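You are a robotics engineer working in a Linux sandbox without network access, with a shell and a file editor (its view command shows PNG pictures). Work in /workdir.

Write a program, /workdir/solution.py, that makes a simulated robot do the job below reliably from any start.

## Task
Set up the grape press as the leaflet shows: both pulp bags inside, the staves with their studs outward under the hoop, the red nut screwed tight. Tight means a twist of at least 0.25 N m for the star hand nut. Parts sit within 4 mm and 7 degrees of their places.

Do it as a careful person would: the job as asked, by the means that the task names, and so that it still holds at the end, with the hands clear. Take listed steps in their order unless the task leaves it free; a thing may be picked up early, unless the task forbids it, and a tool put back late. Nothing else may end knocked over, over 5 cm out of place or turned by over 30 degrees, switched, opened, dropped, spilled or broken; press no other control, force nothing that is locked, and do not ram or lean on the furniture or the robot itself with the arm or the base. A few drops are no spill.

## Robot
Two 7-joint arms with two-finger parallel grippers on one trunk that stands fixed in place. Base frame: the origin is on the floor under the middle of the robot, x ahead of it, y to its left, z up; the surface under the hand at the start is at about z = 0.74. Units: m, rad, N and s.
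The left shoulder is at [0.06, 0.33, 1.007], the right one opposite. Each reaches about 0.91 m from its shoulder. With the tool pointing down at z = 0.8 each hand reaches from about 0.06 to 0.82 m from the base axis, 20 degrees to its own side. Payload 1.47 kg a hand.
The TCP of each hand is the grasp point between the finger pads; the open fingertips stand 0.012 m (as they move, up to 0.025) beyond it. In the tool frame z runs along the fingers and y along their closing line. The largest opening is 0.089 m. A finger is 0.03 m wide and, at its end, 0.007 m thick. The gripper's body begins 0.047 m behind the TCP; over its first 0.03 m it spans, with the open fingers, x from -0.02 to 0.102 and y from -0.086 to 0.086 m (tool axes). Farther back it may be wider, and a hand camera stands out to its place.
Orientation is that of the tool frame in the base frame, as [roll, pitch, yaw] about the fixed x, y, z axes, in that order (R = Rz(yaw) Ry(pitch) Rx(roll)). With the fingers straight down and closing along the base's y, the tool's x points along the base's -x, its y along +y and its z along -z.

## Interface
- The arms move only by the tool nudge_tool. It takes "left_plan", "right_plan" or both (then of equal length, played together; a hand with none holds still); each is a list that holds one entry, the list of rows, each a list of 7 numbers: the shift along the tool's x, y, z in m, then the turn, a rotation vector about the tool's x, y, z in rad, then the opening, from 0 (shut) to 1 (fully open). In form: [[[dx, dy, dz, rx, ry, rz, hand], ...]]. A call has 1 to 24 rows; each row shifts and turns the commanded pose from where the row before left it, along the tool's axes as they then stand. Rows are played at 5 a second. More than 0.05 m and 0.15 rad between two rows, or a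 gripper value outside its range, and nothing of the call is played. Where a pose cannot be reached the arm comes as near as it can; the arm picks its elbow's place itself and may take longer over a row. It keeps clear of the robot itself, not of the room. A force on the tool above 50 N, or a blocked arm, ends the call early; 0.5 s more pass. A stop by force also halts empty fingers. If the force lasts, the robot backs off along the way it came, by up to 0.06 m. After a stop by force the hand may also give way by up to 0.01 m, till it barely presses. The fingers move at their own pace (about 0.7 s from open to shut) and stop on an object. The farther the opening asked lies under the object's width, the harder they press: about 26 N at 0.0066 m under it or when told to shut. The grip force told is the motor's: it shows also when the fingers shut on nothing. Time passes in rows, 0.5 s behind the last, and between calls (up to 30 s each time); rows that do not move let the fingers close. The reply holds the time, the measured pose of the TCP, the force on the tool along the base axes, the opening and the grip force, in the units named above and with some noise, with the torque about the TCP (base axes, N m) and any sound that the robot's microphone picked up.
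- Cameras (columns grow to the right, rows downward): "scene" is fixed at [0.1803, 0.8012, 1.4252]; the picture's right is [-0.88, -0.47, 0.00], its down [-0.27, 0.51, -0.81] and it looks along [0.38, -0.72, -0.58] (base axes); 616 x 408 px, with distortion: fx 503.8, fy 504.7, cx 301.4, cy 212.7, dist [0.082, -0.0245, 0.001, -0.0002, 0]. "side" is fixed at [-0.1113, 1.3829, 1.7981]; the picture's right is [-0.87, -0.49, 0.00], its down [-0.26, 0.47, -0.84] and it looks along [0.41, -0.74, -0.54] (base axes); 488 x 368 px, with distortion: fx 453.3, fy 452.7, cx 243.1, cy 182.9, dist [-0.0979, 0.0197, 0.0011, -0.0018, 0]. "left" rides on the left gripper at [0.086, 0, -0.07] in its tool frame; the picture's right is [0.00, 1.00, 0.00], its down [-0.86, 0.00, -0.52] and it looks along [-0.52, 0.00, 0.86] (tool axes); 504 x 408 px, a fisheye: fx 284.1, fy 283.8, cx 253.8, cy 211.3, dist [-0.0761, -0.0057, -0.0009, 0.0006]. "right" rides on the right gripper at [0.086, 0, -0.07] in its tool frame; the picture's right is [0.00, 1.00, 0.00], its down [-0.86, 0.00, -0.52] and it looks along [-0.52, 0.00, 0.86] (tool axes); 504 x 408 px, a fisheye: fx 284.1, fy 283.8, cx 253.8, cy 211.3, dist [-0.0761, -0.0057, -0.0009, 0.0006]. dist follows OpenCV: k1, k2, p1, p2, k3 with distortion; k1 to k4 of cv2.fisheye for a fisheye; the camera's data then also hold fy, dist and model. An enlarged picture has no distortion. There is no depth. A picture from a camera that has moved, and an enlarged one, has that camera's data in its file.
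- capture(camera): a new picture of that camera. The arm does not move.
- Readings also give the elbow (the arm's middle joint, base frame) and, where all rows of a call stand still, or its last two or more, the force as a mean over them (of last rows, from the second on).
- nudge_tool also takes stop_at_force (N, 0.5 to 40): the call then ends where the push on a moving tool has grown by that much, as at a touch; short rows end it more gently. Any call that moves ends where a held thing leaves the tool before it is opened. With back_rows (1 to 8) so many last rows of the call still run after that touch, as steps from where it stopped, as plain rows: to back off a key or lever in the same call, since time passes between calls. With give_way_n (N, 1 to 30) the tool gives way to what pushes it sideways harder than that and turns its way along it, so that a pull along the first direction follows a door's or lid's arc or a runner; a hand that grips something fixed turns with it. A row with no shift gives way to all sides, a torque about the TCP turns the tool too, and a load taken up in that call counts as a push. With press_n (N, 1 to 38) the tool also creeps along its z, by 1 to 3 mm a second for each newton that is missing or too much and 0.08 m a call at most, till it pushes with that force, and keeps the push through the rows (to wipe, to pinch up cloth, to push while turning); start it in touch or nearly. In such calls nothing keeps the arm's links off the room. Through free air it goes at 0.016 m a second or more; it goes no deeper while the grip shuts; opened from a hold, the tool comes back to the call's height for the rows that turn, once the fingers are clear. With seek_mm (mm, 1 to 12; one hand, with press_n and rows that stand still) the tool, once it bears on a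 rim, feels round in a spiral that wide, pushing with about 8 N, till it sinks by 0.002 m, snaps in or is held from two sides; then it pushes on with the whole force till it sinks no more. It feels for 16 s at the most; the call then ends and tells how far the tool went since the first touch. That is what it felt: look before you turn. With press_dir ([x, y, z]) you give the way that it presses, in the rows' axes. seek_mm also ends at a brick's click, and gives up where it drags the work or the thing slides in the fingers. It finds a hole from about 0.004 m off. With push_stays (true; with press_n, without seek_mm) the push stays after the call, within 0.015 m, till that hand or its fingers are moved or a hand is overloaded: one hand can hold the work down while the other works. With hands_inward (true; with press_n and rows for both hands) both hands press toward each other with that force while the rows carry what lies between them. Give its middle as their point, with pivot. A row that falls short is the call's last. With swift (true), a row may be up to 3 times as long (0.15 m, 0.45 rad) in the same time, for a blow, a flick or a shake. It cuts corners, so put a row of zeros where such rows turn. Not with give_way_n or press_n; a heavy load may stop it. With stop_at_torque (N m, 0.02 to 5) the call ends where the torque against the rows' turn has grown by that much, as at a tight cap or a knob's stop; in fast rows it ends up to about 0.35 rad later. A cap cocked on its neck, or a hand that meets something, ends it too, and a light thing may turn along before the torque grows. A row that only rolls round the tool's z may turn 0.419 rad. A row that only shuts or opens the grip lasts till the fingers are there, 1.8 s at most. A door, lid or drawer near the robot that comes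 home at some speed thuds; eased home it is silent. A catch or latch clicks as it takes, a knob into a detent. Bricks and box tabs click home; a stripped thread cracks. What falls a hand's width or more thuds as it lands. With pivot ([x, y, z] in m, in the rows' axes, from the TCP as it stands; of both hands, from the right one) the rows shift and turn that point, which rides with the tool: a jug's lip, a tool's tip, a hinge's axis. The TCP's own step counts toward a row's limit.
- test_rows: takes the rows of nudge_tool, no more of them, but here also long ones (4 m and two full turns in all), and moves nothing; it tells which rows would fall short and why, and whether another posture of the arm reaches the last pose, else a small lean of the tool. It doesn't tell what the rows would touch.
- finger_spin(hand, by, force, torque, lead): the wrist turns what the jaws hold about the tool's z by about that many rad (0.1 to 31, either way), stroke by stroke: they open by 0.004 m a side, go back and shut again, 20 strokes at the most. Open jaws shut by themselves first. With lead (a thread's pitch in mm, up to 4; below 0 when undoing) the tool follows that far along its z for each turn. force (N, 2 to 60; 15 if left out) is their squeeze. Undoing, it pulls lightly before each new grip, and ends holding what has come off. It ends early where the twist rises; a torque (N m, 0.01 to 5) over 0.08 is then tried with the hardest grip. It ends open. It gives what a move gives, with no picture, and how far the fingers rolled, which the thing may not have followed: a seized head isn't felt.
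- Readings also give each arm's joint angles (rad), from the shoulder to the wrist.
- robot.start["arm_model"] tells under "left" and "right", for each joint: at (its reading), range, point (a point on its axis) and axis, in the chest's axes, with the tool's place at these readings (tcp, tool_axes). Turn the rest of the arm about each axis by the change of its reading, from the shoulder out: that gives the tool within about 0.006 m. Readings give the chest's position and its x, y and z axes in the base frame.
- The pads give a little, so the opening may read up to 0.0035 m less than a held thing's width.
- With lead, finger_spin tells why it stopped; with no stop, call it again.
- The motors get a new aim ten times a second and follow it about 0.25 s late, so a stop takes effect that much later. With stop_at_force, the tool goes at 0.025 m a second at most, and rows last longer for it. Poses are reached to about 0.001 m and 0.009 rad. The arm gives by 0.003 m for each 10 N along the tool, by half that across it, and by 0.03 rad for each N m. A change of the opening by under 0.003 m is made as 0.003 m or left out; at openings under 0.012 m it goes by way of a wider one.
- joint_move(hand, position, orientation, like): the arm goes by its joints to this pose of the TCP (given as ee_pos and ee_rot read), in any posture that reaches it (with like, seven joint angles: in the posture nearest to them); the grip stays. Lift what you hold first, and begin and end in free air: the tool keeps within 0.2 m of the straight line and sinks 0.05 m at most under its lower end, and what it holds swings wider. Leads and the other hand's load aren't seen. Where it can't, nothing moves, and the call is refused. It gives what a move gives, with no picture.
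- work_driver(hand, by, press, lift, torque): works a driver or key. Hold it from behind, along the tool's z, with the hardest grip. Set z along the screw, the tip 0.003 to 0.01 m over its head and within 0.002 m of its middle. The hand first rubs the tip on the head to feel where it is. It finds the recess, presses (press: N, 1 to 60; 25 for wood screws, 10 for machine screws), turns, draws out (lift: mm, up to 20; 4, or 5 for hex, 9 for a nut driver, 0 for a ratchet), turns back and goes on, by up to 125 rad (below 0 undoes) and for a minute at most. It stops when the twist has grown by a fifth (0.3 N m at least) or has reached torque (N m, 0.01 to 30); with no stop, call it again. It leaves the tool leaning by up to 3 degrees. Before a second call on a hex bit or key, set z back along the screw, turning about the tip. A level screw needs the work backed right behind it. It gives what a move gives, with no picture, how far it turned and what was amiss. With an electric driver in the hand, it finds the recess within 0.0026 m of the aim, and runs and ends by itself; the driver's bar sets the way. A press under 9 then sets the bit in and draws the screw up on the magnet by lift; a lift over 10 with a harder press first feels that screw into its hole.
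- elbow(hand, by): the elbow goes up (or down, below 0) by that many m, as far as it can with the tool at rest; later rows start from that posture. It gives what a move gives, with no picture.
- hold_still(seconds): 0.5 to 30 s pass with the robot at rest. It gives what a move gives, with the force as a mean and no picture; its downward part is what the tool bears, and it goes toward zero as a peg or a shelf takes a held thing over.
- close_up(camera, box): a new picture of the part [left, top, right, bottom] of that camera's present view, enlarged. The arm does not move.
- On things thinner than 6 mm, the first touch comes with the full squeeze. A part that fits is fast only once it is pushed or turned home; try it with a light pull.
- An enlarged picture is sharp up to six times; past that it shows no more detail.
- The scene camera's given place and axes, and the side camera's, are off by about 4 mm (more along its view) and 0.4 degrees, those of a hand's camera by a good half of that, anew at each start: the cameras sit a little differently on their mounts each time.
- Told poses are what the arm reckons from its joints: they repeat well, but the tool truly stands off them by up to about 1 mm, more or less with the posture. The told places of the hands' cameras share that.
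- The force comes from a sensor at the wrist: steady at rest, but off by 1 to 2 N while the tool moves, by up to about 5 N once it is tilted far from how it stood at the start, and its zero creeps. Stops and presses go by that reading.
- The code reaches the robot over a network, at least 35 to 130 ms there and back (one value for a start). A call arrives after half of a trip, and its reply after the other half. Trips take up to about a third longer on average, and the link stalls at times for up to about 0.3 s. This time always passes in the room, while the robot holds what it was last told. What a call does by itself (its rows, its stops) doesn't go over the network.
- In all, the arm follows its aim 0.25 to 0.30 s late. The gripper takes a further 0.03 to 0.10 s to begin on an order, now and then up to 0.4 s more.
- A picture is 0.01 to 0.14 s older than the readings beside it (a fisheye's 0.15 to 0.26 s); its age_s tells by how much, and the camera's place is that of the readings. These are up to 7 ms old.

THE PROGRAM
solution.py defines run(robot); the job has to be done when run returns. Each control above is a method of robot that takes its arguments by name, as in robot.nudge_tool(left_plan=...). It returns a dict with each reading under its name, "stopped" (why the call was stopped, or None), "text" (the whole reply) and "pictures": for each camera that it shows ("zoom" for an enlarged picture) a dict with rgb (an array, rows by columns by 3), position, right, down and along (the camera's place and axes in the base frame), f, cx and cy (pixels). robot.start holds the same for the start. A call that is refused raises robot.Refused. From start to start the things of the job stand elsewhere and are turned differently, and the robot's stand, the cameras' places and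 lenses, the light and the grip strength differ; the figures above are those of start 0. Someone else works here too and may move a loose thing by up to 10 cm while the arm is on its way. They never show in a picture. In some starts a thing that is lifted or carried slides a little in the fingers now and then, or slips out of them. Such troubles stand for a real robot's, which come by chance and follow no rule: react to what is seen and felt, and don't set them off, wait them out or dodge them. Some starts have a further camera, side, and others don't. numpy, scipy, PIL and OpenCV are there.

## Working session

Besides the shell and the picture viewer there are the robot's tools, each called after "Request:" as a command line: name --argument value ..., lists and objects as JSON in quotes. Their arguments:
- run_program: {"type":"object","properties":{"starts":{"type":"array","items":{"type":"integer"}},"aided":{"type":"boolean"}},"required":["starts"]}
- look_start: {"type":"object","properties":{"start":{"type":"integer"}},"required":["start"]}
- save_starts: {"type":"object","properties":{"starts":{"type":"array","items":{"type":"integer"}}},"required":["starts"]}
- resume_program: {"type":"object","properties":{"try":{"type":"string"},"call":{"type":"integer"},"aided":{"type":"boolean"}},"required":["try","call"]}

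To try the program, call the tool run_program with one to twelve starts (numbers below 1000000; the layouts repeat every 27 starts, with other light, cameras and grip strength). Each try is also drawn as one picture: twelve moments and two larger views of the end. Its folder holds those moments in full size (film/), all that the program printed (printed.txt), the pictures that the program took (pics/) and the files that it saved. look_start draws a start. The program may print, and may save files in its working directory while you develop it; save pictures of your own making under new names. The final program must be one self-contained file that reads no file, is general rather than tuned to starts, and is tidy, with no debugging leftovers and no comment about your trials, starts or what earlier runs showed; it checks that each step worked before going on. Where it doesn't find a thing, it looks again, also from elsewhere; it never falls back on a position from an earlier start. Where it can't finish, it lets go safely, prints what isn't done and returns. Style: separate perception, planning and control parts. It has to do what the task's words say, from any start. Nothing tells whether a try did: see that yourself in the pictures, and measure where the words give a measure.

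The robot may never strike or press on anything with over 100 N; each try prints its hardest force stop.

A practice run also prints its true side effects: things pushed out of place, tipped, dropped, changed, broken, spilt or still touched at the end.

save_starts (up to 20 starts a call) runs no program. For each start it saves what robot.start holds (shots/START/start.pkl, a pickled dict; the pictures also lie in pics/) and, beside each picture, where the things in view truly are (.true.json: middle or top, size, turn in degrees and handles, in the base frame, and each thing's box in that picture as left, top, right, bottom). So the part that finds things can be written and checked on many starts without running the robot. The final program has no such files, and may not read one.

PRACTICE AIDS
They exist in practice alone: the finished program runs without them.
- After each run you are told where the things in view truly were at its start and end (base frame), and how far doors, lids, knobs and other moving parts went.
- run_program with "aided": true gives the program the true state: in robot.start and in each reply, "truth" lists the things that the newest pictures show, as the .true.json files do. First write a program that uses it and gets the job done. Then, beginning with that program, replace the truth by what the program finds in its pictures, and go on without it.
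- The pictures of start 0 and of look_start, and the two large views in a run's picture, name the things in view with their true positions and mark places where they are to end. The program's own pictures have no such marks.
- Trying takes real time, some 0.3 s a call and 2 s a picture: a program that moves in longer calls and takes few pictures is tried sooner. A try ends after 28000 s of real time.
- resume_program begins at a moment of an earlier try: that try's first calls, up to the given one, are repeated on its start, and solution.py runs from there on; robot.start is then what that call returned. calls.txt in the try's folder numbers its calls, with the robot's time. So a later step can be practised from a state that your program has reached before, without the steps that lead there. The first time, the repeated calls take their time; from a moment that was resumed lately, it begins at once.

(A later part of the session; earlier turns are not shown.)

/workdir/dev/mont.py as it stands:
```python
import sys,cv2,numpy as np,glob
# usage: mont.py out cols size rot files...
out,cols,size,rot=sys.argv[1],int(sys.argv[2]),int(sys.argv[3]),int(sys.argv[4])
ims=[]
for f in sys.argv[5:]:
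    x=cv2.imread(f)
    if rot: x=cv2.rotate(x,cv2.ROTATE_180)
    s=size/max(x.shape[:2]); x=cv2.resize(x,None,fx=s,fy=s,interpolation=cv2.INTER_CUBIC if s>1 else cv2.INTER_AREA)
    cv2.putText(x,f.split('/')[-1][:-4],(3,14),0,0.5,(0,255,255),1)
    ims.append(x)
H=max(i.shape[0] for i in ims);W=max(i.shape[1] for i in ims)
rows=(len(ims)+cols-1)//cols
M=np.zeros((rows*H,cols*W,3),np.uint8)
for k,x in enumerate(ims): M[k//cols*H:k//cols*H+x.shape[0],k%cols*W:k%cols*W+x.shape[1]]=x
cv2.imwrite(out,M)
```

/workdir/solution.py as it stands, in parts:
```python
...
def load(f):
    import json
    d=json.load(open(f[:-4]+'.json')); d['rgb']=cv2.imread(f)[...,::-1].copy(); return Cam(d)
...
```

Request:
run_program --starts '[47,48,49,50,51,52,53]' --aided true

```text
start 47: the program ran to its end; ended at 9 s after 6 calls; force stops 0; side effects: none; picture: runs/011_start47/film.png
truly, at the start (base frame, m): grape press pan middle [0.641, -0.073, 0.831], turned -89.0 degrees; grape pulp bag middle [0.823, 0.302, 0.779], turned -104.0 degrees; grape pulp bag middle [0.807, 0.046, 0.779], turned -95.0 degrees; press stave middle [0.569, 0.246, 0.799], turned -89.0 degrees; press stave middle [0.57, 0.191, 0.799], turned -89.0 degrees; press stave middle [0.57, 0.136, 0.799], turned -89.0 degrees; press stave middle [0.571, 0.081, 0.799], turned -89.0 degrees; press stave middle [0.624, 0.247, 0.799], turned -89.0 degrees; press stave middle [0.625, 0.192, 0.799], turned -89.0 degrees; press stave middle [0.625, 0.137, 0.799], turned -89.0 degrees; press stave middle [0.626, 0.082, 0.799], turned -89.0 degrees; press stave middle [0.679, 0.248, 0.799], turned -89.0 degrees; press stave middle [0.68, 0.193, 0.799], turned -89.0 degrees; press stave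 middle [0.68, 0.138, 0.799], turned -89.0 degrees; press stave middle [0.681, 0.083, 0.799], turned -89.0 degrees; press hoop middle [0.62, -0.313, 0.778], turned -89.0 degrees
truly, at the end (base frame, m): grape press pan middle [0.641, -0.073, 0.831], turned -89.0 degrees; grape pulp bag middle [0.823, 0.302, 0.779], turned -104.0 degrees; grape pulp bag middle [0.807, 0.046, 0.779], turned -95.0 degrees; press stave middle [0.569, 0.246, 0.799], turned -89.0 degrees; press stave middle [0.57, 0.191, 0.799], turned -89.0 degrees; press stave middle [0.57, 0.136, 0.799], turned -89.0 degrees; press stave middle [0.571, 0.081, 0.799], turned -89.0 degrees; press stave middle [0.624, 0.247, 0.799], turned -89.0 degrees; press stave middle [0.625, 0.192, 0.799], turned -89.0 degrees; press stave middle [0.625, 0.137, 0.799], turned -89.0 degrees; press stave middle [0.626, 0.082, 0.799], turned -89.0 degrees; press stave middle [0.679, 0.248, 0.799], turned -89.0 degrees; press stave middle [0.68, 0.193, 0.799], turned -89.0 degrees; press stave middle [0.68, 0.138, 0.799], turned -89.0 degrees; press stave middle [0.681, 0.083, 0.799], turned -89.0 degrees; press hoop middle [0.62, -0.313, 0.778], turned -89.0 degrees

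start 48: the program ran to its end; ended at 9 s after 6 calls; force stops 0; side effects: none; picture: runs/011_start48/film.png
truly, at the start (base frame, m): grape press pan middle [0.645, -0.07, 0.831], turned -90.0 degrees; grape pulp bag middle [0.766, 0.243, 0.779], turned -9.0 degrees; grape pulp bag middle [0.805, -0.025, 0.779], turned 117.0 degrees; press stave middle [0.576, 0.25, 0.799], turned -90.0 degrees; press stave middle [0.576, 0.195, 0.799], turned -90.0 degrees; press stave middle [0.576, 0.14, 0.799], turned -90.0 degrees; press stave middle [0.576, 0.085, 0.799], turned -90.0 degrees; press stave middle [0.631, 0.25, 0.799], turned -90.0 degrees; press stave middle [0.631, 0.195, 0.799], turned -90.0 degrees; press stave middle [0.631, 0.14, 0.799], turned -90.0 degrees; press stave middle [0.631, 0.085, 0.799], turned -90.0 degrees; press stave middle [0.686, 0.25, 0.799], turned -90.0 degrees; press stave middle [0.686, 0.195, 0.799], turned -90.0 degrees; press stave middle [0.686, 0.14, 0.799], turned -90.0 degrees; press stave middle [0.686, 0.085, 0.799], turned -90.0 degrees; press hoop middle [0.62, -0.31, 0.778], turned -90.0 degrees
truly, at the end (base frame, m): grape press pan middle [0.645, -0.07, 0.831], turned -90.0 degrees; grape pulp bag middle [0.766, 0.243, 0.779], turned -9.0 degrees; grape pulp bag middle [0.805, -0.025, 0.779], turned 117.0 degrees; press stave middle [0.576, 0.25, 0.799], turned -90.0 degrees; press stave middle [0.576, 0.195, 0.799], turned -90.0 degrees; press stave middle [0.576, 0.14, 0.799], turned -90.0 degrees; press stave middle [0.576, 0.085, 0.799], turned -90.0 degrees; press stave middle [0.631, 0.25, 0.799], turned -90.0 degrees; press stave middle [0.631, 0.195, 0.799], turned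 -90.0 degrees; press stave middle [0.631, 0.14, 0.799], turned -90.0 degrees; press stave middle [0.631, 0.085, 0.799], turned -90.0 degrees; press stave middle [0.686, 0.25, 0.799], turned -90.0 degrees; press stave middle [0.686, 0.195, 0.799], turned -90.0 degrees; press stave middle [0.686, 0.14, 0.799], turned -90.0 degrees; press stave middle [0.686, 0.085, 0.799], turned -90.0 degrees; press hoop middle [0.62, -0.31, 0.778], turned -90.0 degrees

start 49: the program ran to its end; ended at 9 s after 6 calls; force stops 0; side effects: none; picture: runs/011_start49/film.png
truly, at the start (base frame, m): grape press pan middle [0.645, 0.03, 0.831], turned -90.0 degrees; grape pulp bag middle [0.834, 0.38, 0.779], turned -97.0 degrees; grape pulp bag middle [0.751, 0.193, 0.779], turned -96.0 degrees; press stave middle [0.576, 0.35, 0.799], turned -90.0 degrees; press stave middle [0.576, 0.295, 0.799], turned -90.0 degrees; press stave middle [0.576, 0.24, 0.799], turned -90.0 degrees; press stave middle [0.576, 0.185, 0.799], turned -90.0 degrees; press stave middle [0.631, 0.35, 0.799], turned -90.0 degrees; press stave middle [0.631, 0.295, 0.799], turned -90.0 degrees; press stave middle [0.631, 0.24, 0.799], turned -90.0 degrees; press stave middle [0.631, 0.185, 0.799], turned -90.0 degrees; press stave middle [0.686, 0.35, 0.799], turned -90.0 degrees; press stave middle [0.686, 0.295, 0.799], turned -90.0 degrees; press stave middle [0.686, 0.24, 0.799], turned -90.0 degrees; press stave middle [0.686, 0.185, 0.799], turned -90.0 degrees; press hoop middle [0.62, -0.21, 0.778], turned -90.0 degrees
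truly, at the end (base frame, m): grape press pan middle [0.645, 0.03, 0.831], turned -90.0 degrees; grape pulp bag middle [0.834, 0.38, 0.779], turned -97.0 degrees; grape pulp bag middle [0.751, 0.193, 0.779], turned -96.0 degrees; press stave middle [0.576, 0.35, 0.799], turned -90.0 degrees; press stave middle [0.576, 0.295, 0.799], turned -90.0 degrees; press stave middle [0.576, 0.24, 0.799], turned -90.0 degrees; press stave middle [0.576, 0.185, 0.799], turned -90.0 degrees; press stave middle [0.631, 0.35, 0.799], turned -90.0 degrees; press stave middle [0.631, 0.295, 0.799], turned -90.0 degrees; press stave middle [0.631, 0.24, 0.799], turned -90.0 degrees; press stave middle [0.631, 0.185, 0.799], turned -90.0 degrees; press stave middle [0.686, 0.35, 0.799], turned -90.0 degrees; press stave middle [0.686, 0.295, 0.799], turned -90.0 degrees; press stave middle [0.686, 0.24, 0.799], turned -90.0 degrees; press stave middle [0.686, 0.185, 0.799], turned -90.0 degrees; press hoop middle [0.62, -0.21, 0.778], turned -90.0 degrees

start 50: the program ran to its end; ended at 9 s after 6 calls; force stops 0; side effects: none; picture: runs/011_start50/film.png
truly, at the start (base frame, m): grape press pan middle [0.641, -0.012, 0.831], turned -90.0 degrees; grape pulp bag middle [0.856, 0.325, 0.776], turned 29.0 degrees; grape pulp bag middle [0.754, 0.174, 0.779], turned -122.0 degrees; press stave middle [0.572, 0.308, 0.799], turned -90.0 degrees; press stave middle [0.572, 0.253, 0.799], turned -90.0 degrees; press stave middle [0.572, 0.198, 0.799], turned -90.0 degrees; press stave middle [0.572, 0.143, 0.799], turned -90.0 degrees; press stave middle [0.627, 0.308, 0.799], turned -90.0 degrees; press stave middle [0.627, 0.253, 0.799], turned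 -90.0 degrees; press stave middle [0.627, 0.198, 0.799], turned -90.0 degrees; press stave middle [0.627, 0.143, 0.799], turned -90.0 degrees; press stave middle [0.682, 0.308, 0.799], turned -90.0 degrees; press stave middle [0.682, 0.253, 0.799], turned -90.0 degrees; press stave middle [0.682, 0.198, 0.799], turned -90.0 degrees; press stave middle [0.682, 0.143, 0.799], turned -90.0 degrees; press hoop middle [0.616, -0.252, 0.778], turned -90.0 degrees
truly, at the end (base frame, m): grape press pan middle [0.641, -0.012, 0.831], turned -90.0 degrees; grape pulp bag middle [0.856, 0.325, 0.776], turned 29.0 degrees; grape pulp bag middle [0.754, 0.174, 0.779], turned -122.0 degrees; press stave middle [0.572, 0.308, 0.799], turned -90.0 degrees; press stave middle [0.572, 0.253, 0.799], turned -90.0 degrees; press stave middle [0.572, 0.198, 0.799], turned -90.0 degrees; press stave middle [0.572, 0.143, 0.799], turned -90.0 degrees; press stave middle [0.627, 0.308, 0.799], turned -90.0 degrees; press stave middle [0.627, 0.253, 0.799], turned -90.0 degrees; press stave middle [0.627, 0.198, 0.799], turned -90.0 degrees; press stave middle [0.627, 0.143, 0.799], turned -90.0 degrees; press stave middle [0.682, 0.308, 0.799], turned -90.0 degrees; press stave middle [0.682, 0.253, 0.799], turned -90.0 degrees; press stave middle [0.682, 0.198, 0.799], turned -90.0 degrees; press stave middle [0.682, 0.143, 0.799], turned -90.0 degrees; press hoop middle [0.616, -0.252, 0.778], turned -90.0 degrees

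start 51: the program ran to its end; ended at 8 s after 6 calls; force stops 0; side effects: none; picture: runs/011_start51/film.png
truly, at the start (base frame, m): grape press pan middle [0.645, -0.07, 0.831], turned -90.0 degrees; grape pulp bag middle [0.777, 0.319, 0.779], turned -24.0 degrees; grape pulp bag middle [0.755, 0.117, 0.779], turned -102.0 degrees; press stave middle [0.576, 0.25, 0.799], turned -90.0 degrees; press stave middle [0.576, 0.195, 0.799], turned -90.0 degrees; press stave middle [0.576, 0.14, 0.799], turned -90.0 degrees; press stave middle [0.576, 0.085, 0.799], turned -90.0 degrees; press stave middle [0.631, 0.25, 0.799], turned -90.0 degrees; press stave middle [0.631, 0.195, 0.799], turned -90.0 degrees; press stave middle [0.631, 0.14, 0.799], turned -90.0 degrees; press stave middle [0.631, 0.085, 0.799], turned -90.0 degrees; press stave middle [0.686, 0.25, 0.799], turned -90.0 degrees; press stave middle [0.686, 0.195, 0.799], turned -90.0 degrees; press stave middle [0.686, 0.14, 0.799], turned -90.0 degrees; press stave middle [0.686, 0.085, 0.799], turned -90.0 degrees; press hoop middle [0.62, -0.31, 0.778], turned -90.0 degrees
truly, at the end (base frame, m): grape press pan middle [0.645, -0.07, 0.831], turned -90.0 degrees; grape pulp bag middle [0.777, 0.319, 0.779], turned -24.0 degrees; grape pulp bag middle [0.755, 0.117, 0.779], turned -102.0 degrees; press stave middle [0.576, 0.25, 0.799], turned -90.0 degrees; press stave middle [0.576, 0.195, 0.799], turned -90.0 degrees; press stave middle [0.576, 0.14, 0.799], turned -90.0 degrees; press stave middle [0.576, 0.085, 0.799], turned -90.0 degrees; press stave middle [0.631, 0.25, 0.799], turned -90.0 degrees; press stave middle [0.631, 0.195, 0.799], turned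 -90.0 degrees; press stave middle [0.631, 0.14, 0.799], turned -90.0 degrees; press stave middle [0.631, 0.085, 0.799], turned -90.0 degrees; press stave middle [0.686, 0.25, 0.799], turned -90.0 degrees; press stave middle [0.686, 0.195, 0.799], turned -90.0 degrees; press stave middle [0.686, 0.14, 0.799], turned -90.0 degrees; press stave middle [0.686, 0.085, 0.799], turned -90.0 degrees; press hoop middle [0.62, -0.31, 0.778], turned -90.0 degrees

start 52: the program ran to its end; ended at 9 s after 6 calls; force stops 0; side effects: none; picture: runs/011_start52/film.png
truly, at the start (base frame, m): grape press pan middle [0.645, -0.07, 0.831], turned -90.0 degrees; grape pulp bag middle [0.736, 0.229, 0.779], turned 99.0 degrees; grape pulp bag middle [0.804, -0.044, 0.779], turned 75.0 degrees; press stave middle [0.576, 0.25, 0.799], turned -90.0 degrees; press stave middle [0.576, 0.195, 0.799], turned -90.0 degrees; press stave middle [0.576, 0.14, 0.799], turned -90.0 degrees; press stave middle [0.576, 0.085, 0.799], turned -90.0 degrees; press stave middle [0.631, 0.25, 0.799], turned -90.0 degrees; press stave middle [0.631, 0.195, 0.799], turned -90.0 degrees; press stave middle [0.631, 0.14, 0.799], turned -90.0 degrees; press stave middle [0.631, 0.085, 0.799], turned -90.0 degrees; press stave middle [0.686, 0.25, 0.799], turned -90.0 degrees; press stave middle [0.686, 0.195, 0.799], turned -90.0 degrees; press stave middle [0.686, 0.14, 0.799], turned -90.0 degrees; press stave middle [0.686, 0.085, 0.799], turned -90.0 degrees; press hoop middle [0.62, -0.31, 0.778], turned -90.0 degrees
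truly, at the end (base frame, m): grape press pan middle [0.645, -0.07, 0.831], turned -90.0 degrees; grape pulp bag middle [0.736, 0.229, 0.779], turned 99.0 degrees; grape pulp bag middle [0.804, -0.044, 0.779], turned 75.0 degrees; press stave middle [0.576, 0.25, 0.799], turned -90.0 degrees; press stave middle [0.576, 0.195, 0.799], turned -90.0 degrees; press stave middle [0.576, 0.14, 0.799], turned -90.0 degrees; press stave middle [0.576, 0.085, 0.799], turned -90.0 degrees; press stave middle [0.631, 0.25, 0.799], turned -90.0 degrees; press stave middle [0.631, 0.195, 0.799], turned -90.0 degrees; press stave middle [0.631, 0.14, 0.799], turned -90.0 degrees; press stave middle [0.631, 0.085, 0.799], turned -90.0 degrees; press stave middle [0.686, 0.25, 0.799], turned -90.0 degrees; press stave middle [0.686, 0.195, 0.799], turned -90.0 degrees; press stave middle [0.686, 0.14, 0.799], turned -90.0 degrees; press stave middle [0.686, 0.085, 0.799], turned -90.0 degrees; press hoop middle [0.62, -0.31, 0.778], turned -90.0 degrees

start 53: the program ran to its end; ended at 10 s after 6 calls; force stops 0; side effects: none; picture: runs/011_start53/film.png
truly, at the start (base frame, m): grape press pan middle [0.645, -0.07, 0.831], turned -90.0 degrees; grape pulp bag middle [0.799, 0.31, 0.779], turned 146.0 degrees; grape pulp bag middle [0.768, 0.177, 0.779], turned -40.0 degrees; press stave middle [0.576, 0.25, 0.799], turned -90.0 degrees; press stave middle [0.576, 0.195, 0.799], turned -90.0 degrees; press stave middle [0.576, 0.14, 0.799], turned -90.0 degrees; press stave middle [0.576, 0.085, 0.799], turned -90.0 degrees; press stave middle [0.631, 0.25, 0.799], turned -90.0 degrees; press stave middle [0.631, 0.195, 0.799], turned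 -90.0 degrees; press stave middle [0.631, 0.14, 0.799], turned -90.0 degrees; press stave middle [0.631, 0.085, 0.799], turned -90.0 degrees; press stave middle [0.686, 0.25, 0.799], turned -90.0 degrees; press stave middle [0.686, 0.195, 0.799], turned -90.0 degrees; press stave middle [0.686, 0.14, 0.799], turned -90.0 degrees; press stave middle [0.686, 0.085, 0.799], turned -90.0 degrees; press hoop middle [0.62, -0.31, 0.778], turned -90.0 degrees
truly, at the end (base frame, m): grape press pan middle [0.645, -0.07, 0.831], turned -90.0 degrees; grape pulp bag middle [0.799, 0.31, 0.779], turned 146.0 degrees; grape pulp bag middle [0.768, 0.177, 0.779], turned -40.0 degrees; press stave middle [0.576, 0.25, 0.799], turned -90.0 degrees; press stave middle [0.576, 0.195, 0.799], turned -90.0 degrees; press stave middle [0.576, 0.14, 0.799], turned -90.0 degrees; press stave middle [0.576, 0.085, 0.799], turned -90.0 degrees; press stave middle [0.631, 0.25, 0.799], turned -90.0 degrees; press stave middle [0.631, 0.195, 0.799], turned -90.0 degrees; press stave middle [0.631, 0.14, 0.799], turned -90.0 degrees; press stave middle [0.631, 0.085, 0.799], turned -90.0 degrees; press stave middle [0.686, 0.25, 0.799], turned -90.0 degrees; press stave middle [0.686, 0.195, 0.799], turned -90.0 degrees; press stave middle [0.686, 0.14, 0.799], turned -90.0 degrees; press stave middle [0.686, 0.085, 0.799], turned -90.0 degrees; press hoop middle [0.62, -0.31, 0.778], turned -90.0 degrees
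```

```bash
cd /workdir; python3 dev/mont.py v/a.png 5 340 1 $(for i in $(seq 39 53); do ls runs/01*_start$i/pics/*zoom.png; done); python3 - <<'E'
import cv2,glob,numpy as np
ims=[]
for i in range(27,54):
    f=glob.glob(f'/workdir/runs/0*_start{i}/pics/004_left.png')[0]
    x=cv2.rotate(cv2.imread(f),cv2.ROTATE_180)[80:370,30:450].copy()
    cv2.putText(x,str(i-27),(3,14),0,0.6,(0,255,255),2); ims.append(x)
ims+= [ims[0]*0]*3
cv2.imwrite('/workdir/v/b.png',np.vstack([np.hstack(ims[r*5:r*5+5]) for r in range(6)]))
E
```

```text
(no output)
```

View /workdir/v/a.png

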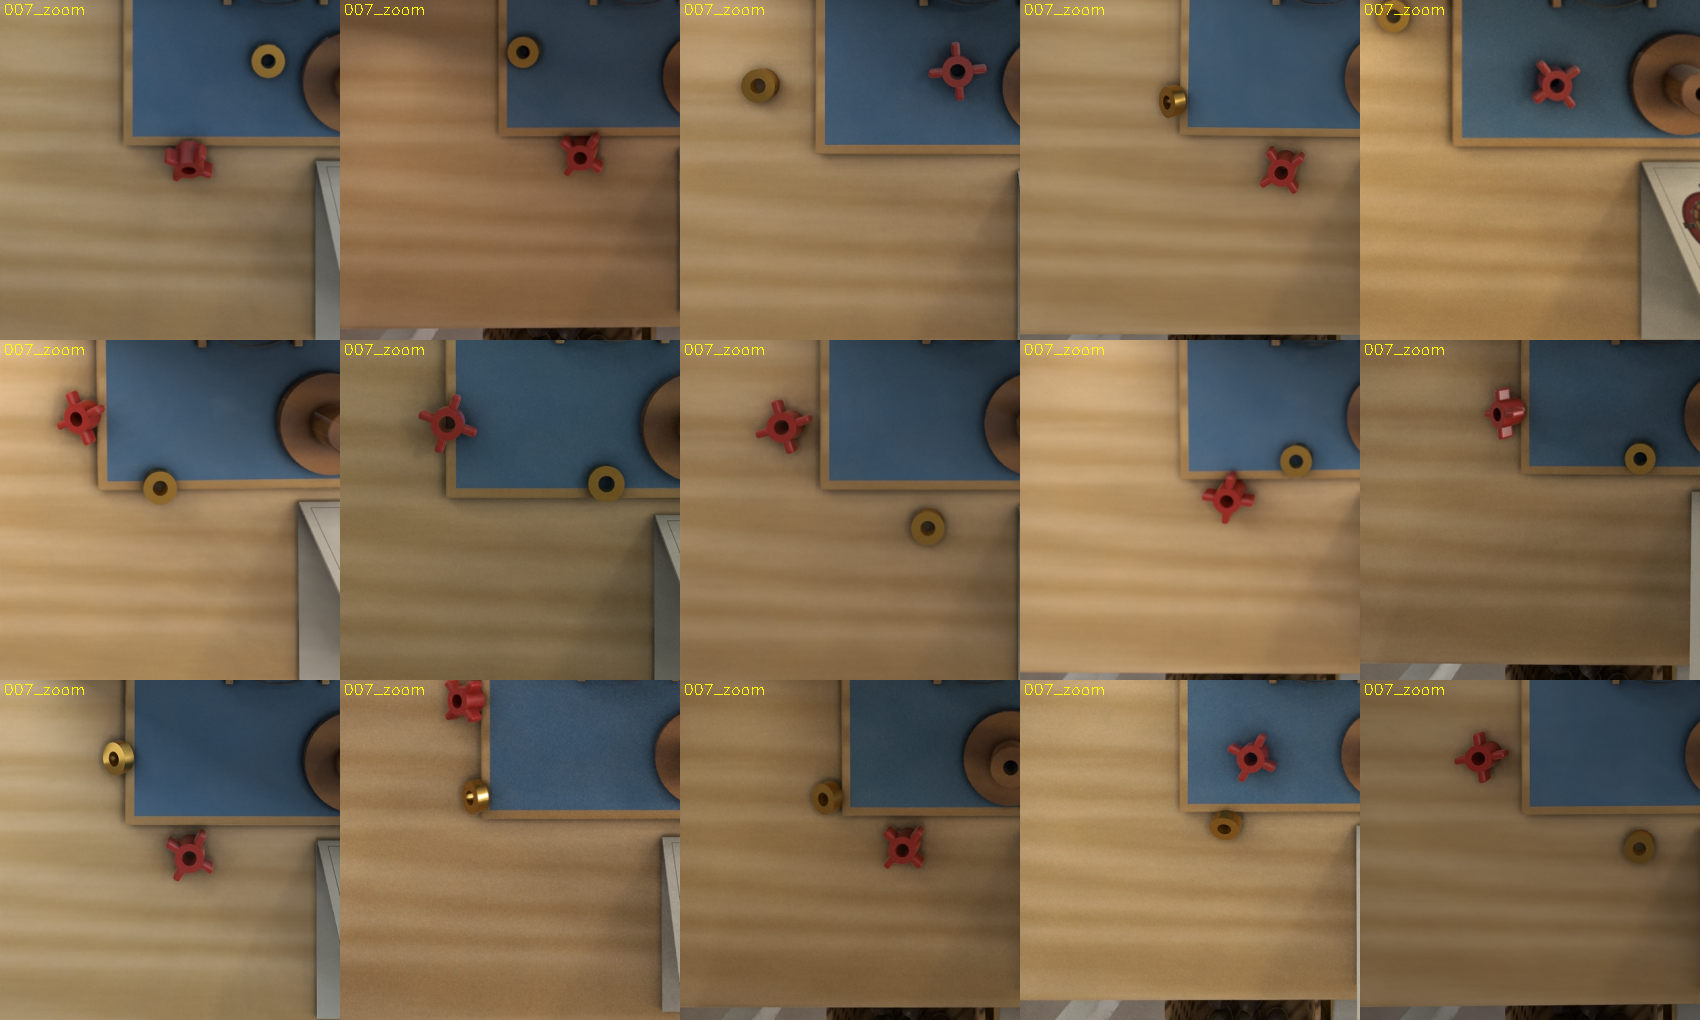

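View /workdir/v/b.png

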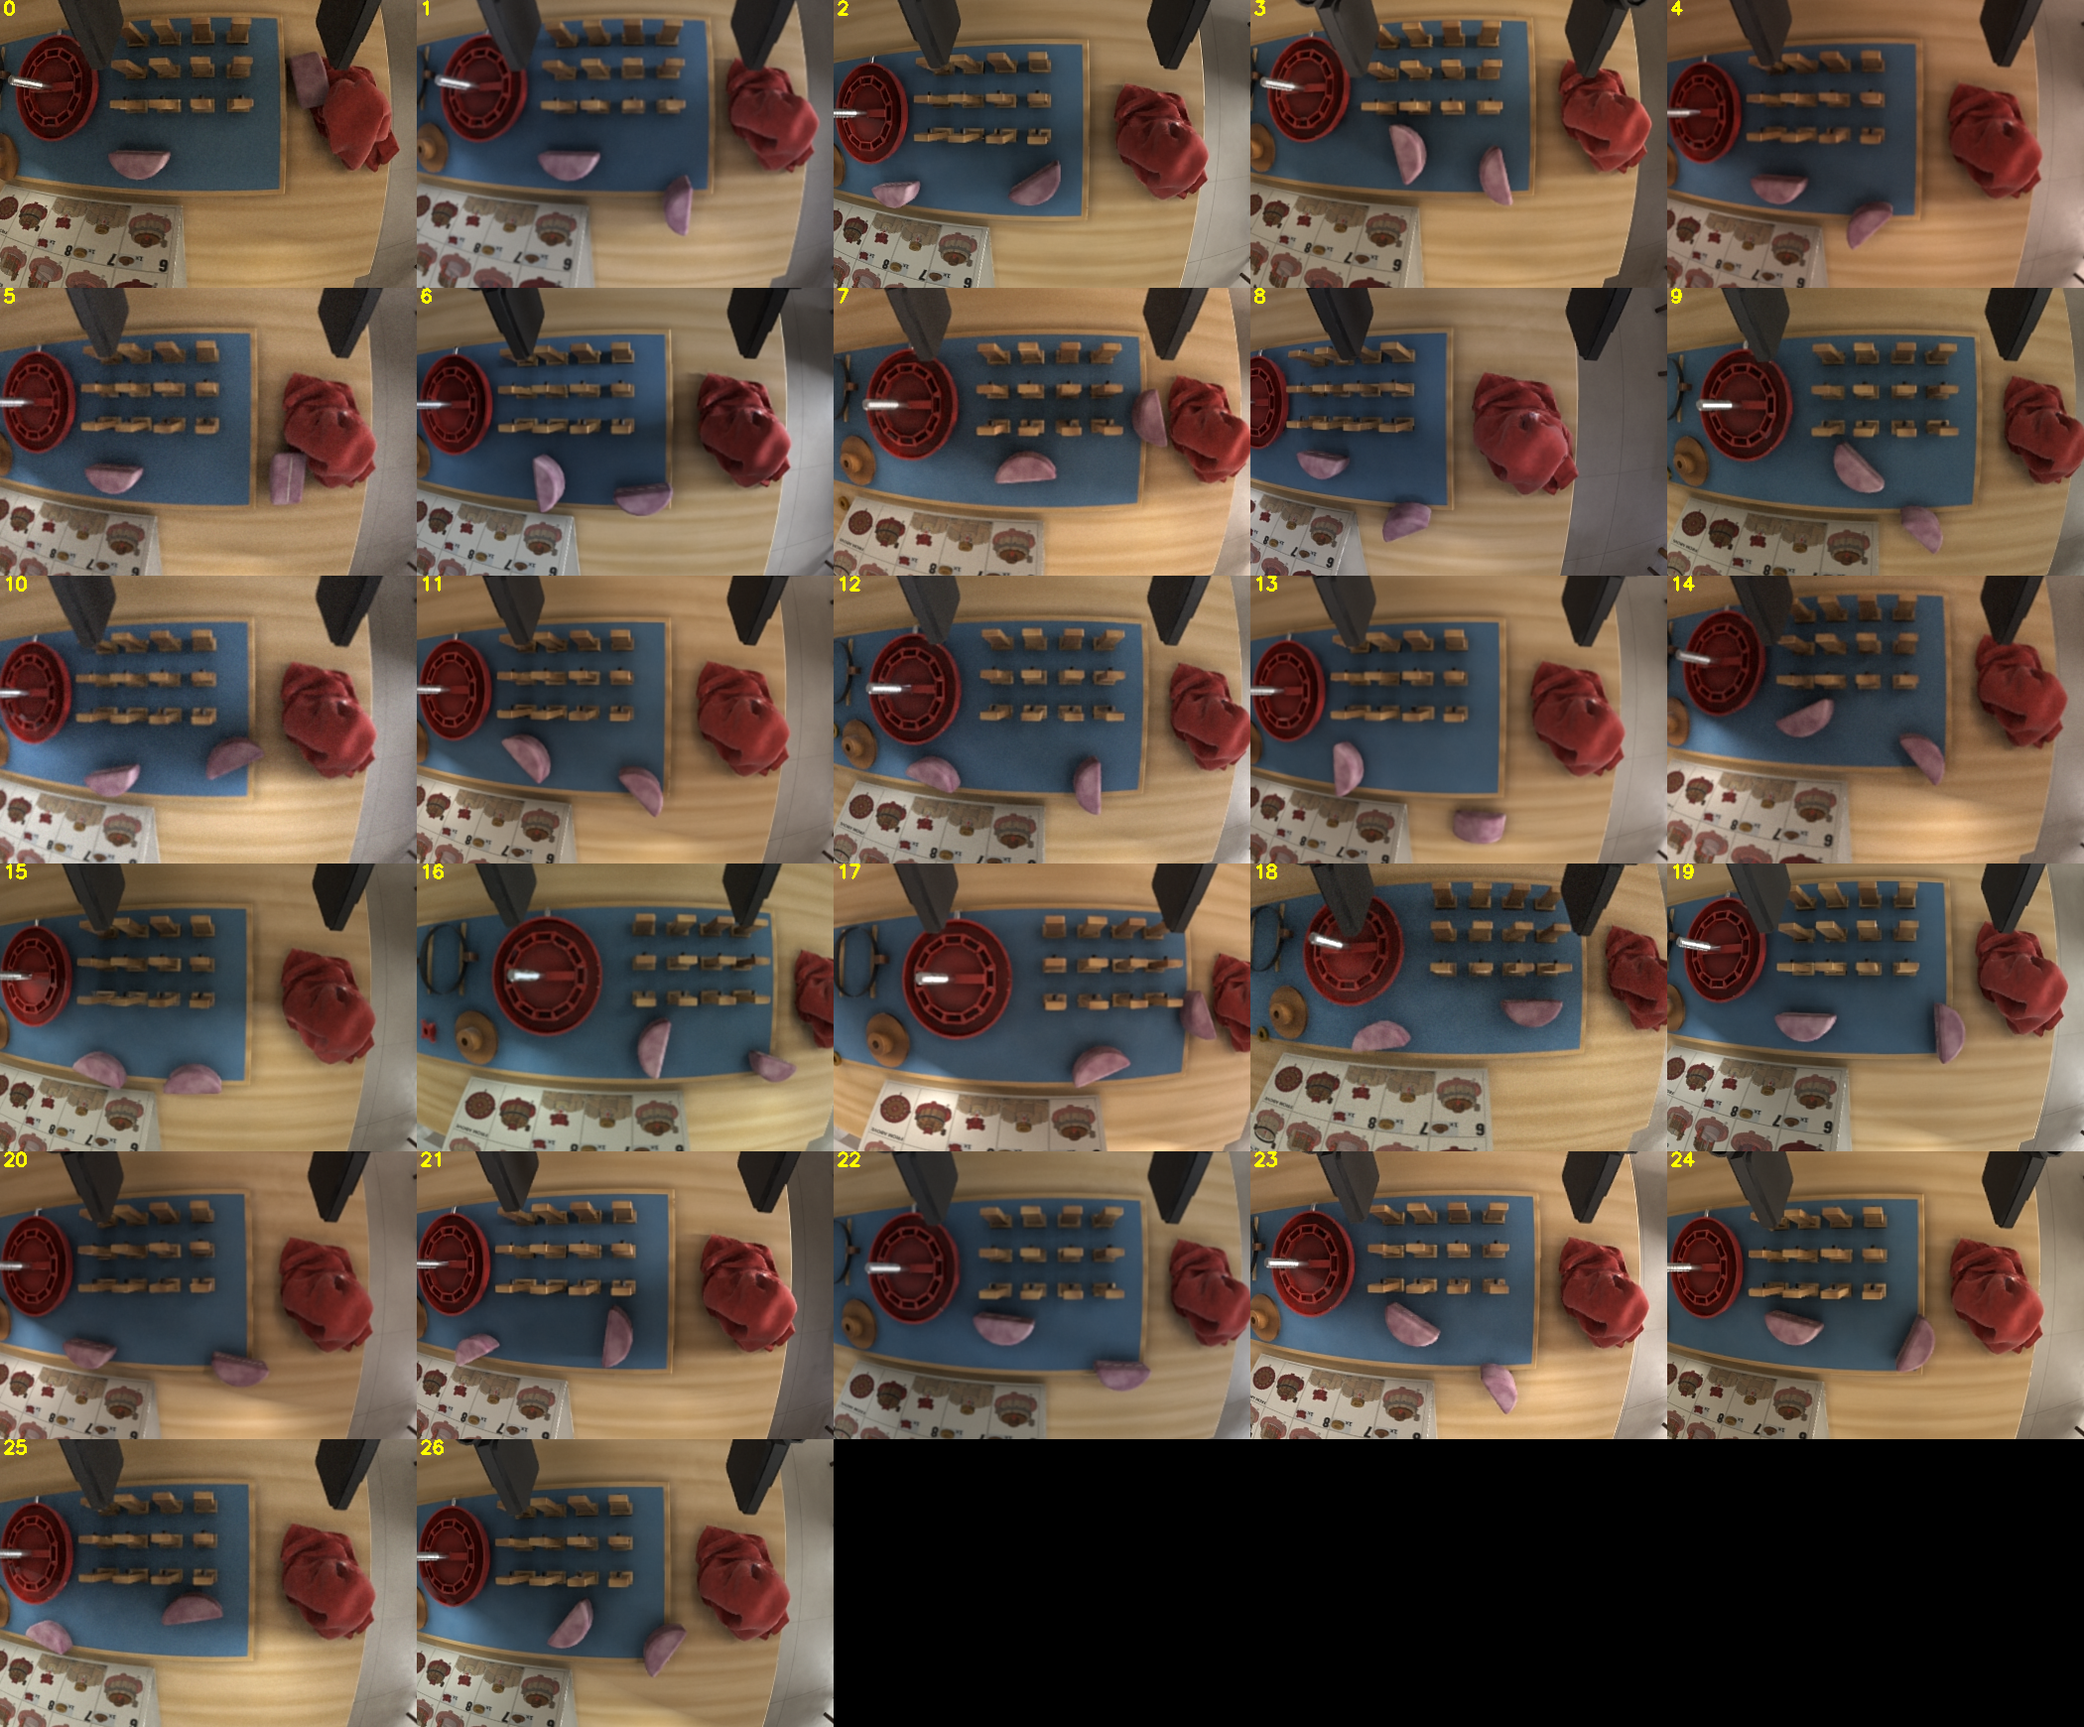

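```bash
cd /workdir
python3 - <<'E'
import pickle,numpy as np
st=pickle.load(open('shots/0/start.pkl','rb'))
print([k for k in st])
m=st['arm_model']
for h in m:
    print(h, type(m[h]))
    if isinstance(m[h],dict):
        for k,v in m[h].items():
            if isinstance(v,list) and isinstance(v[0],dict):
                for j in v: print('  ',j)
            else: print(' ',k,v)
print({k:v for k,v in st['pictures']['left'].items() if k!='rgb'})
E
cat runs/007_start0/calls.txt | head -60; cat runs/006_start0/pics/005_zoom.json
```

```text
['stopped', 'text', 'time_s', 'left_ee_pos', 'left_ee_rot', 'left_force', 'left_moment', 'left_finger_gap', 'left_grip_force', 'left_joint angles', 'left_elbow', 'right_ee_pos', 'right_ee_rot', 'right_force', 'right_moment', 'right_finger_gap', 'right_grip_force', 'right_joint angles', 'right_elbow', 'chest position', 'chest axes', 'pictures', 'arm_model']
left <class 'dict'>
  at [1.48562, -0.67509, -0.80407, 2.0087, -0.4688, 1.62857, -2.37138]
  range [[-3.05433, 3.05433], [-2.02458, 2.05949], [-3.05433, 3.05433], [-0.05236, 3.15905], [-3.05433, 3.05433], [-1.65806, 3.10669], [-3.05433, 3.05433]]
  point [[0.06, 0.33, 0.0], [0.06, 0.33, 0.0], [0.0444, 0.5125, 0.2287], [0.0845, 0.4874, 0.2515], [0.3505, 0.2765, 0.3416], [0.3505, 0.2765, 0.3416], [0.4052, 0.2232, 0.2449]]
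  axis [[0.0, 0.0, -1.0], [0.9964, 0.085, 0.0], [0.0531, -0.6228, -0.7806], [0.6435, 0.6191, -0.4501], [-0.7141, 0.6973, -0.0617], [0.6986, 0.7155, 0.001], [-0.0035, 0.002, 1.0]]
  slides [False, False, False, False, False, False, False]
  tcp [0.4057, 0.2229, 0.0952]
  tool_axes [[-1.0, 0.0033, -0.0035], [0.0033, 1.0, -0.002], [0.0035, -0.002, -1.0]]
right <class 'dict'>
  at [0.45221, -0.05236, 0.0946, 1.95582, 0.00541, 1.23831, -2.59653]
  range [[-3.05433, 3.05433], [-2.02458, 2.05949], [-3.05433, 3.05433], [-0.05236, 3.15905], [-3.05433, 3.05433], [-1.65806, 3.10669], [-3.05433, 3.05433]]
  point [[0.06, -0.33, 0.0], [0.06, -0.33, 0.0], [0.0462, -0.3367, 0.2926], [0.091, -0.3094, 0.2953], [0.3892, -0.1282, 0.2567], [0.3892, -0.1282, 0.2567], [0.4542, -0.0888, 0.1597]]
  axis [[0.0, 0.0, 1.0], [-0.437, 0.8995, 0.0], [-0.0471, -0.0229, 0.9986], [-0.5198, 0.8543, -0.0049], [0.8082, 0.4899, -0.3267], [-0.5183, 0.8552, 0.0002], [-0.0003, 0.0, -1.0]]
  slides [False, False, False, False, False, False, False]
  tcp [0.4541, -0.0888, 0.0099]
  tool_axes [[-1.0, 0.0002, 0.0003], [0.0002, 1.0, 0.0], [-0.0003, 0.0, -1.0]]
{'position': array([0.319 , 0.2233, 1.1725]), 'right': array([ 0.0026,  1.    , -0.0022]), 'down': array([ 0.8534, -0.001 ,  0.5212]), 'along': array([ 0.5212, -0.0033, -0.8534]), 'f': 284.1, 'cx': 253.8, 'cy': 211.3, 'fy': 283.8, 'dist': array([-0.0761, -0.0057, -0.0009,  0.0006]), 'model': 'fisheye', 'age_s': 0.187}
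1 2.2 s joint_move
2 5.5 s nudge_tool
3 7.7 s nudge_tool
4 9.4 s nudge_tool
5 11.5 s nudge_tool
6 13.4 s nudge_tool
7 15.8 s nudge_tool
8 18.1 s nudge_tool
9 20.9 s nudge_tool
10 23.0 s nudge_tool
11 23.1 s close_up
12 24.3 s nudge_tool
13 24.5 s close_up
14 25.8 s nudge_tool
15 25.9 s close_up
16 27.1 s nudge_tool
17 27.2 s close_up
18 28.5 s nudge_tool
19 28.6 s close_up
20 29.8 s nudge_tool
21 29.9 s close_up
22 31.2 s nudge_tool
23 31.3 s close_up
24 32.5 s nudge_tool
25 32.6 s close_up
26 34.9 s nudge_tool
27 36.1 s nudge_tool
28 37.8 s nudge_tool
29 39.4 s nudge_tool
30 39.5 s capture
31 39.6 s close_up
32 43.4 s nudge_tool
33 47.3 s nudge_tool
34 48.9 s nudge_tool
35 49.0 s close_up
36 50.2 s nudge_tool
37 51.4 s nudge_tool
38 51.5 s close_up
39 51.6 s close_up
{"position": [0.5402, -0.0082, 1.0412], "right": [0.1776, 0.9841, 0.0014], "down": [0.8412, -0.1526, 0.5188], "along": [0.5109, -0.091, -0.8548], "f": 618.3, "cx": 254.2, "cy": 483.7, "age_s": 0.235}
```

```bash
cd /workdir; cat runs/007_start0/printed.txt | cut -c1-260 | head -70; python3 dev/mont.py v/a.png 4 480 0 runs/007_start0/pics/036_*.png runs/007_start0/pics/037_*.png runs/007_start0/pics/043_*.png runs/007_start0/pics/046_*.png runs/006_start0/pics/005_zoom.png runs/006_start0/pics/058_zoom.png runs/006_start0/pics/075_zoom.png runs/006_start0/pics/068_zoom.png; ls runs/006_start0/pics | grep png | tr '\n' ' '
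```

```text
jm [0.234, -0.374, -0.01, 2.171, -0.007, 1.344, -1.344] 2.2
r [ 0.42 -0.1   1.05] e [-0.3  0.2  0.7] re 0.004 None F [0.2, 0.2, 0.1] gap 0.0888 0.0 t 5.5
r [ 0.42 -0.02  1.05] e [-0.2 -1.1  0.1] re 0.018 None F [-0.2, 0.2, 0.3] gap 0.0888 0.2 t 7.7
l [0.42 0.25 1.05] e [-0.1  0.   0.1] re 0.004 None F [-0.1, 0.1, 0.1] gap 0.0888 0.0 t 9.4
refused [62, 1802, 441, 408] 1802 is not a number from 0 to 408
l [0.42 0.25 1.05] e [-0.1  0.   0.1] re 0.004 None F [0.1, 0.0, 0.1] gap 0.0403 0.1 t 11.5
refused [62, 1799, 441, 408] 1799 is not a number from 0 to 408
l [0.42 0.25 1.05] e [-0.1  0.   0.1] re 0.004 None F [0.0, 0.2, 0.0] gap 0.0106 0.0 t 13.4
refused [62, 1799, 441, 408] 1799 is not a number from 0 to 408
l [0.42 0.25 1.05] e [ 0.5  0.1 -0.1] re 0.7 None F [0.0, -0.1, 0.1] gap 0.0106 0.1 t 15.8
refused [62, 1799, 441, 408] 1799 is not a number from 0 to 408
r [ 0.42 -0.25  1.05] e [-0.1 -1.5 -3.1] re 0.018 None F [0.2, 0.3, 0.2] gap 0.0888 0.1 t 18.1
l [0.6  0.   0.97] e [-202.   -57.2   -0.6] re 0.696 None F [0.0, 0.4, -0.1] gap 0.0106 0.0 t 20.9
l [0.6  0.   0.97] e [0.1 1.  0.9] re 0.001 None F [-0.1, 0.2, -0.1] gap 0.0106 0.1 t 23.0
l [0.6004 0.     0.97  ] e [0.1 0.1 1.1] re 0.001 None F [-0.2, 0.0, 0.1] gap 0.0106 0.1 t 24.3
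l [0.6008 0.     0.97  ] e [0.7 0.4 0.9] re 0.001 None F [-0.3, 0.1, 0.0] gap 0.0106 0.0 t 25.8
l [0.6012 0.     0.97  ] e [0.3 0.4 1. ] re 0.001 None F [-0.1, 0.3, -0.1] gap 0.0106 0.0 t 27.1
l [6.012e-01 4.000e-04 9.700e-01] e [0.3 0.  1. ] re 0.001 None F [-0.1, 0.2, -0.1] gap 0.0106 0.0 t 28.5
l [6.012e-01 8.000e-04 9.700e-01] e [0.7 0.9 1. ] re 0.001 None F [0.1, 0.2, 0.1] gap 0.0106 0.1 t 29.8
l [0.6012 0.0012 0.97  ] e [0.7 0.6 1. ] re 0.001 None F [-0.2, 0.1, 0.2] gap 0.0106 0.1 t 31.2
l [0.6  0.   0.97] e [0.2 0.7 1.2] re 0.001 None F [0.1, 0.2, 0.0] gap 0.0106 0.1 t 32.5
l [0.53  0.135 0.93 ] e [0.  0.4 1. ] re 0.007 None F [0.2, 0.1, -0.1] gap 0.0264 0.1 t 34.9
l [0.53  0.135 0.856] e [0.2 0.4 0.4] re 0.004 None F [0.4, 0.3, 0.1] gap 0.0264 0.0 t 36.1
l [0.53  0.135 0.856] e [0.4 0.6 0.5] re 0.004 None F [0.1, 0.1, -0.1] gap 0.0099 25.7 t 37.8
l [0.53  0.135 0.97 ] e [0.  0.8 1.7] re 0.004 None F [0.0, -0.1, -0.2] gap 0.0099 25.8 t 39.4
l [0.58 0.1  1.02] e [0.6 0.3 0.8] re 0.003 None F [0.0, 0.3, -0.3] gap 0.0099 25.7 t 43.4
l [0.6352 0.0319 1.    ] e [0.2 0.2 0.6] re 0.006 None F [-0.2, -0.1, -0.2] gap 0.0099 25.9 t 47.3
l [0.6352 0.0319 0.902 ] e [0.  0.7 0.7] re 0.006 None F [0.0, -0.1, 0.0] gap 0.0099 25.5 t 48.9
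l [0.6352 0.0319 0.87  ] e [ 0.2  0.7 28.5] re 0.006 stopped in row 1 (left hand): the force on the tool changed by as much as was asked; the commanded pose now lies on the row's line, as far along as the tool got F [-0.1, 0.0, 0.4] gap 0.0099 26.3 t 50.2
    ["left joints allow a turn about the tool's z of: [6.283, 0.0]", "stopped in row 1 (left hand): the force on the tool changed by as much as was asked; the commanded pose now lies on the row's line, as far along as the tool got"]
l [0.6355 0.0326 0.8985] e [0.1 0.  0. ] re 0.002 None F [0.1, 0.0, 0.2] gap 0.0099 26.3 t 51.4
000_left.png 000_right.png 000_scene.png 000_side.png 004_right.png 005_zoom.png 008_right.png 009_zoom.png 011_right.png 012_zoom.png 015_right.png 016_zoom.png 018_right.png 019_zoom.png 021_right.png 022_zoom.png 025_right.png 026_zoom.png 028_right.png 029_zoom.png 056_zoom.png 058_zoom.png 061_zoom.png 063_zoom.png 065_zoom.png 068_zoom.png 070_zoom.png 073_zoom.png 075_zoom.png 079_zoom.png 081_zoom.png 084_zoom.png 087_zoom.png 089_zoom.png 092_zoom.png 094_zoom.png 097_zoom.png 
```

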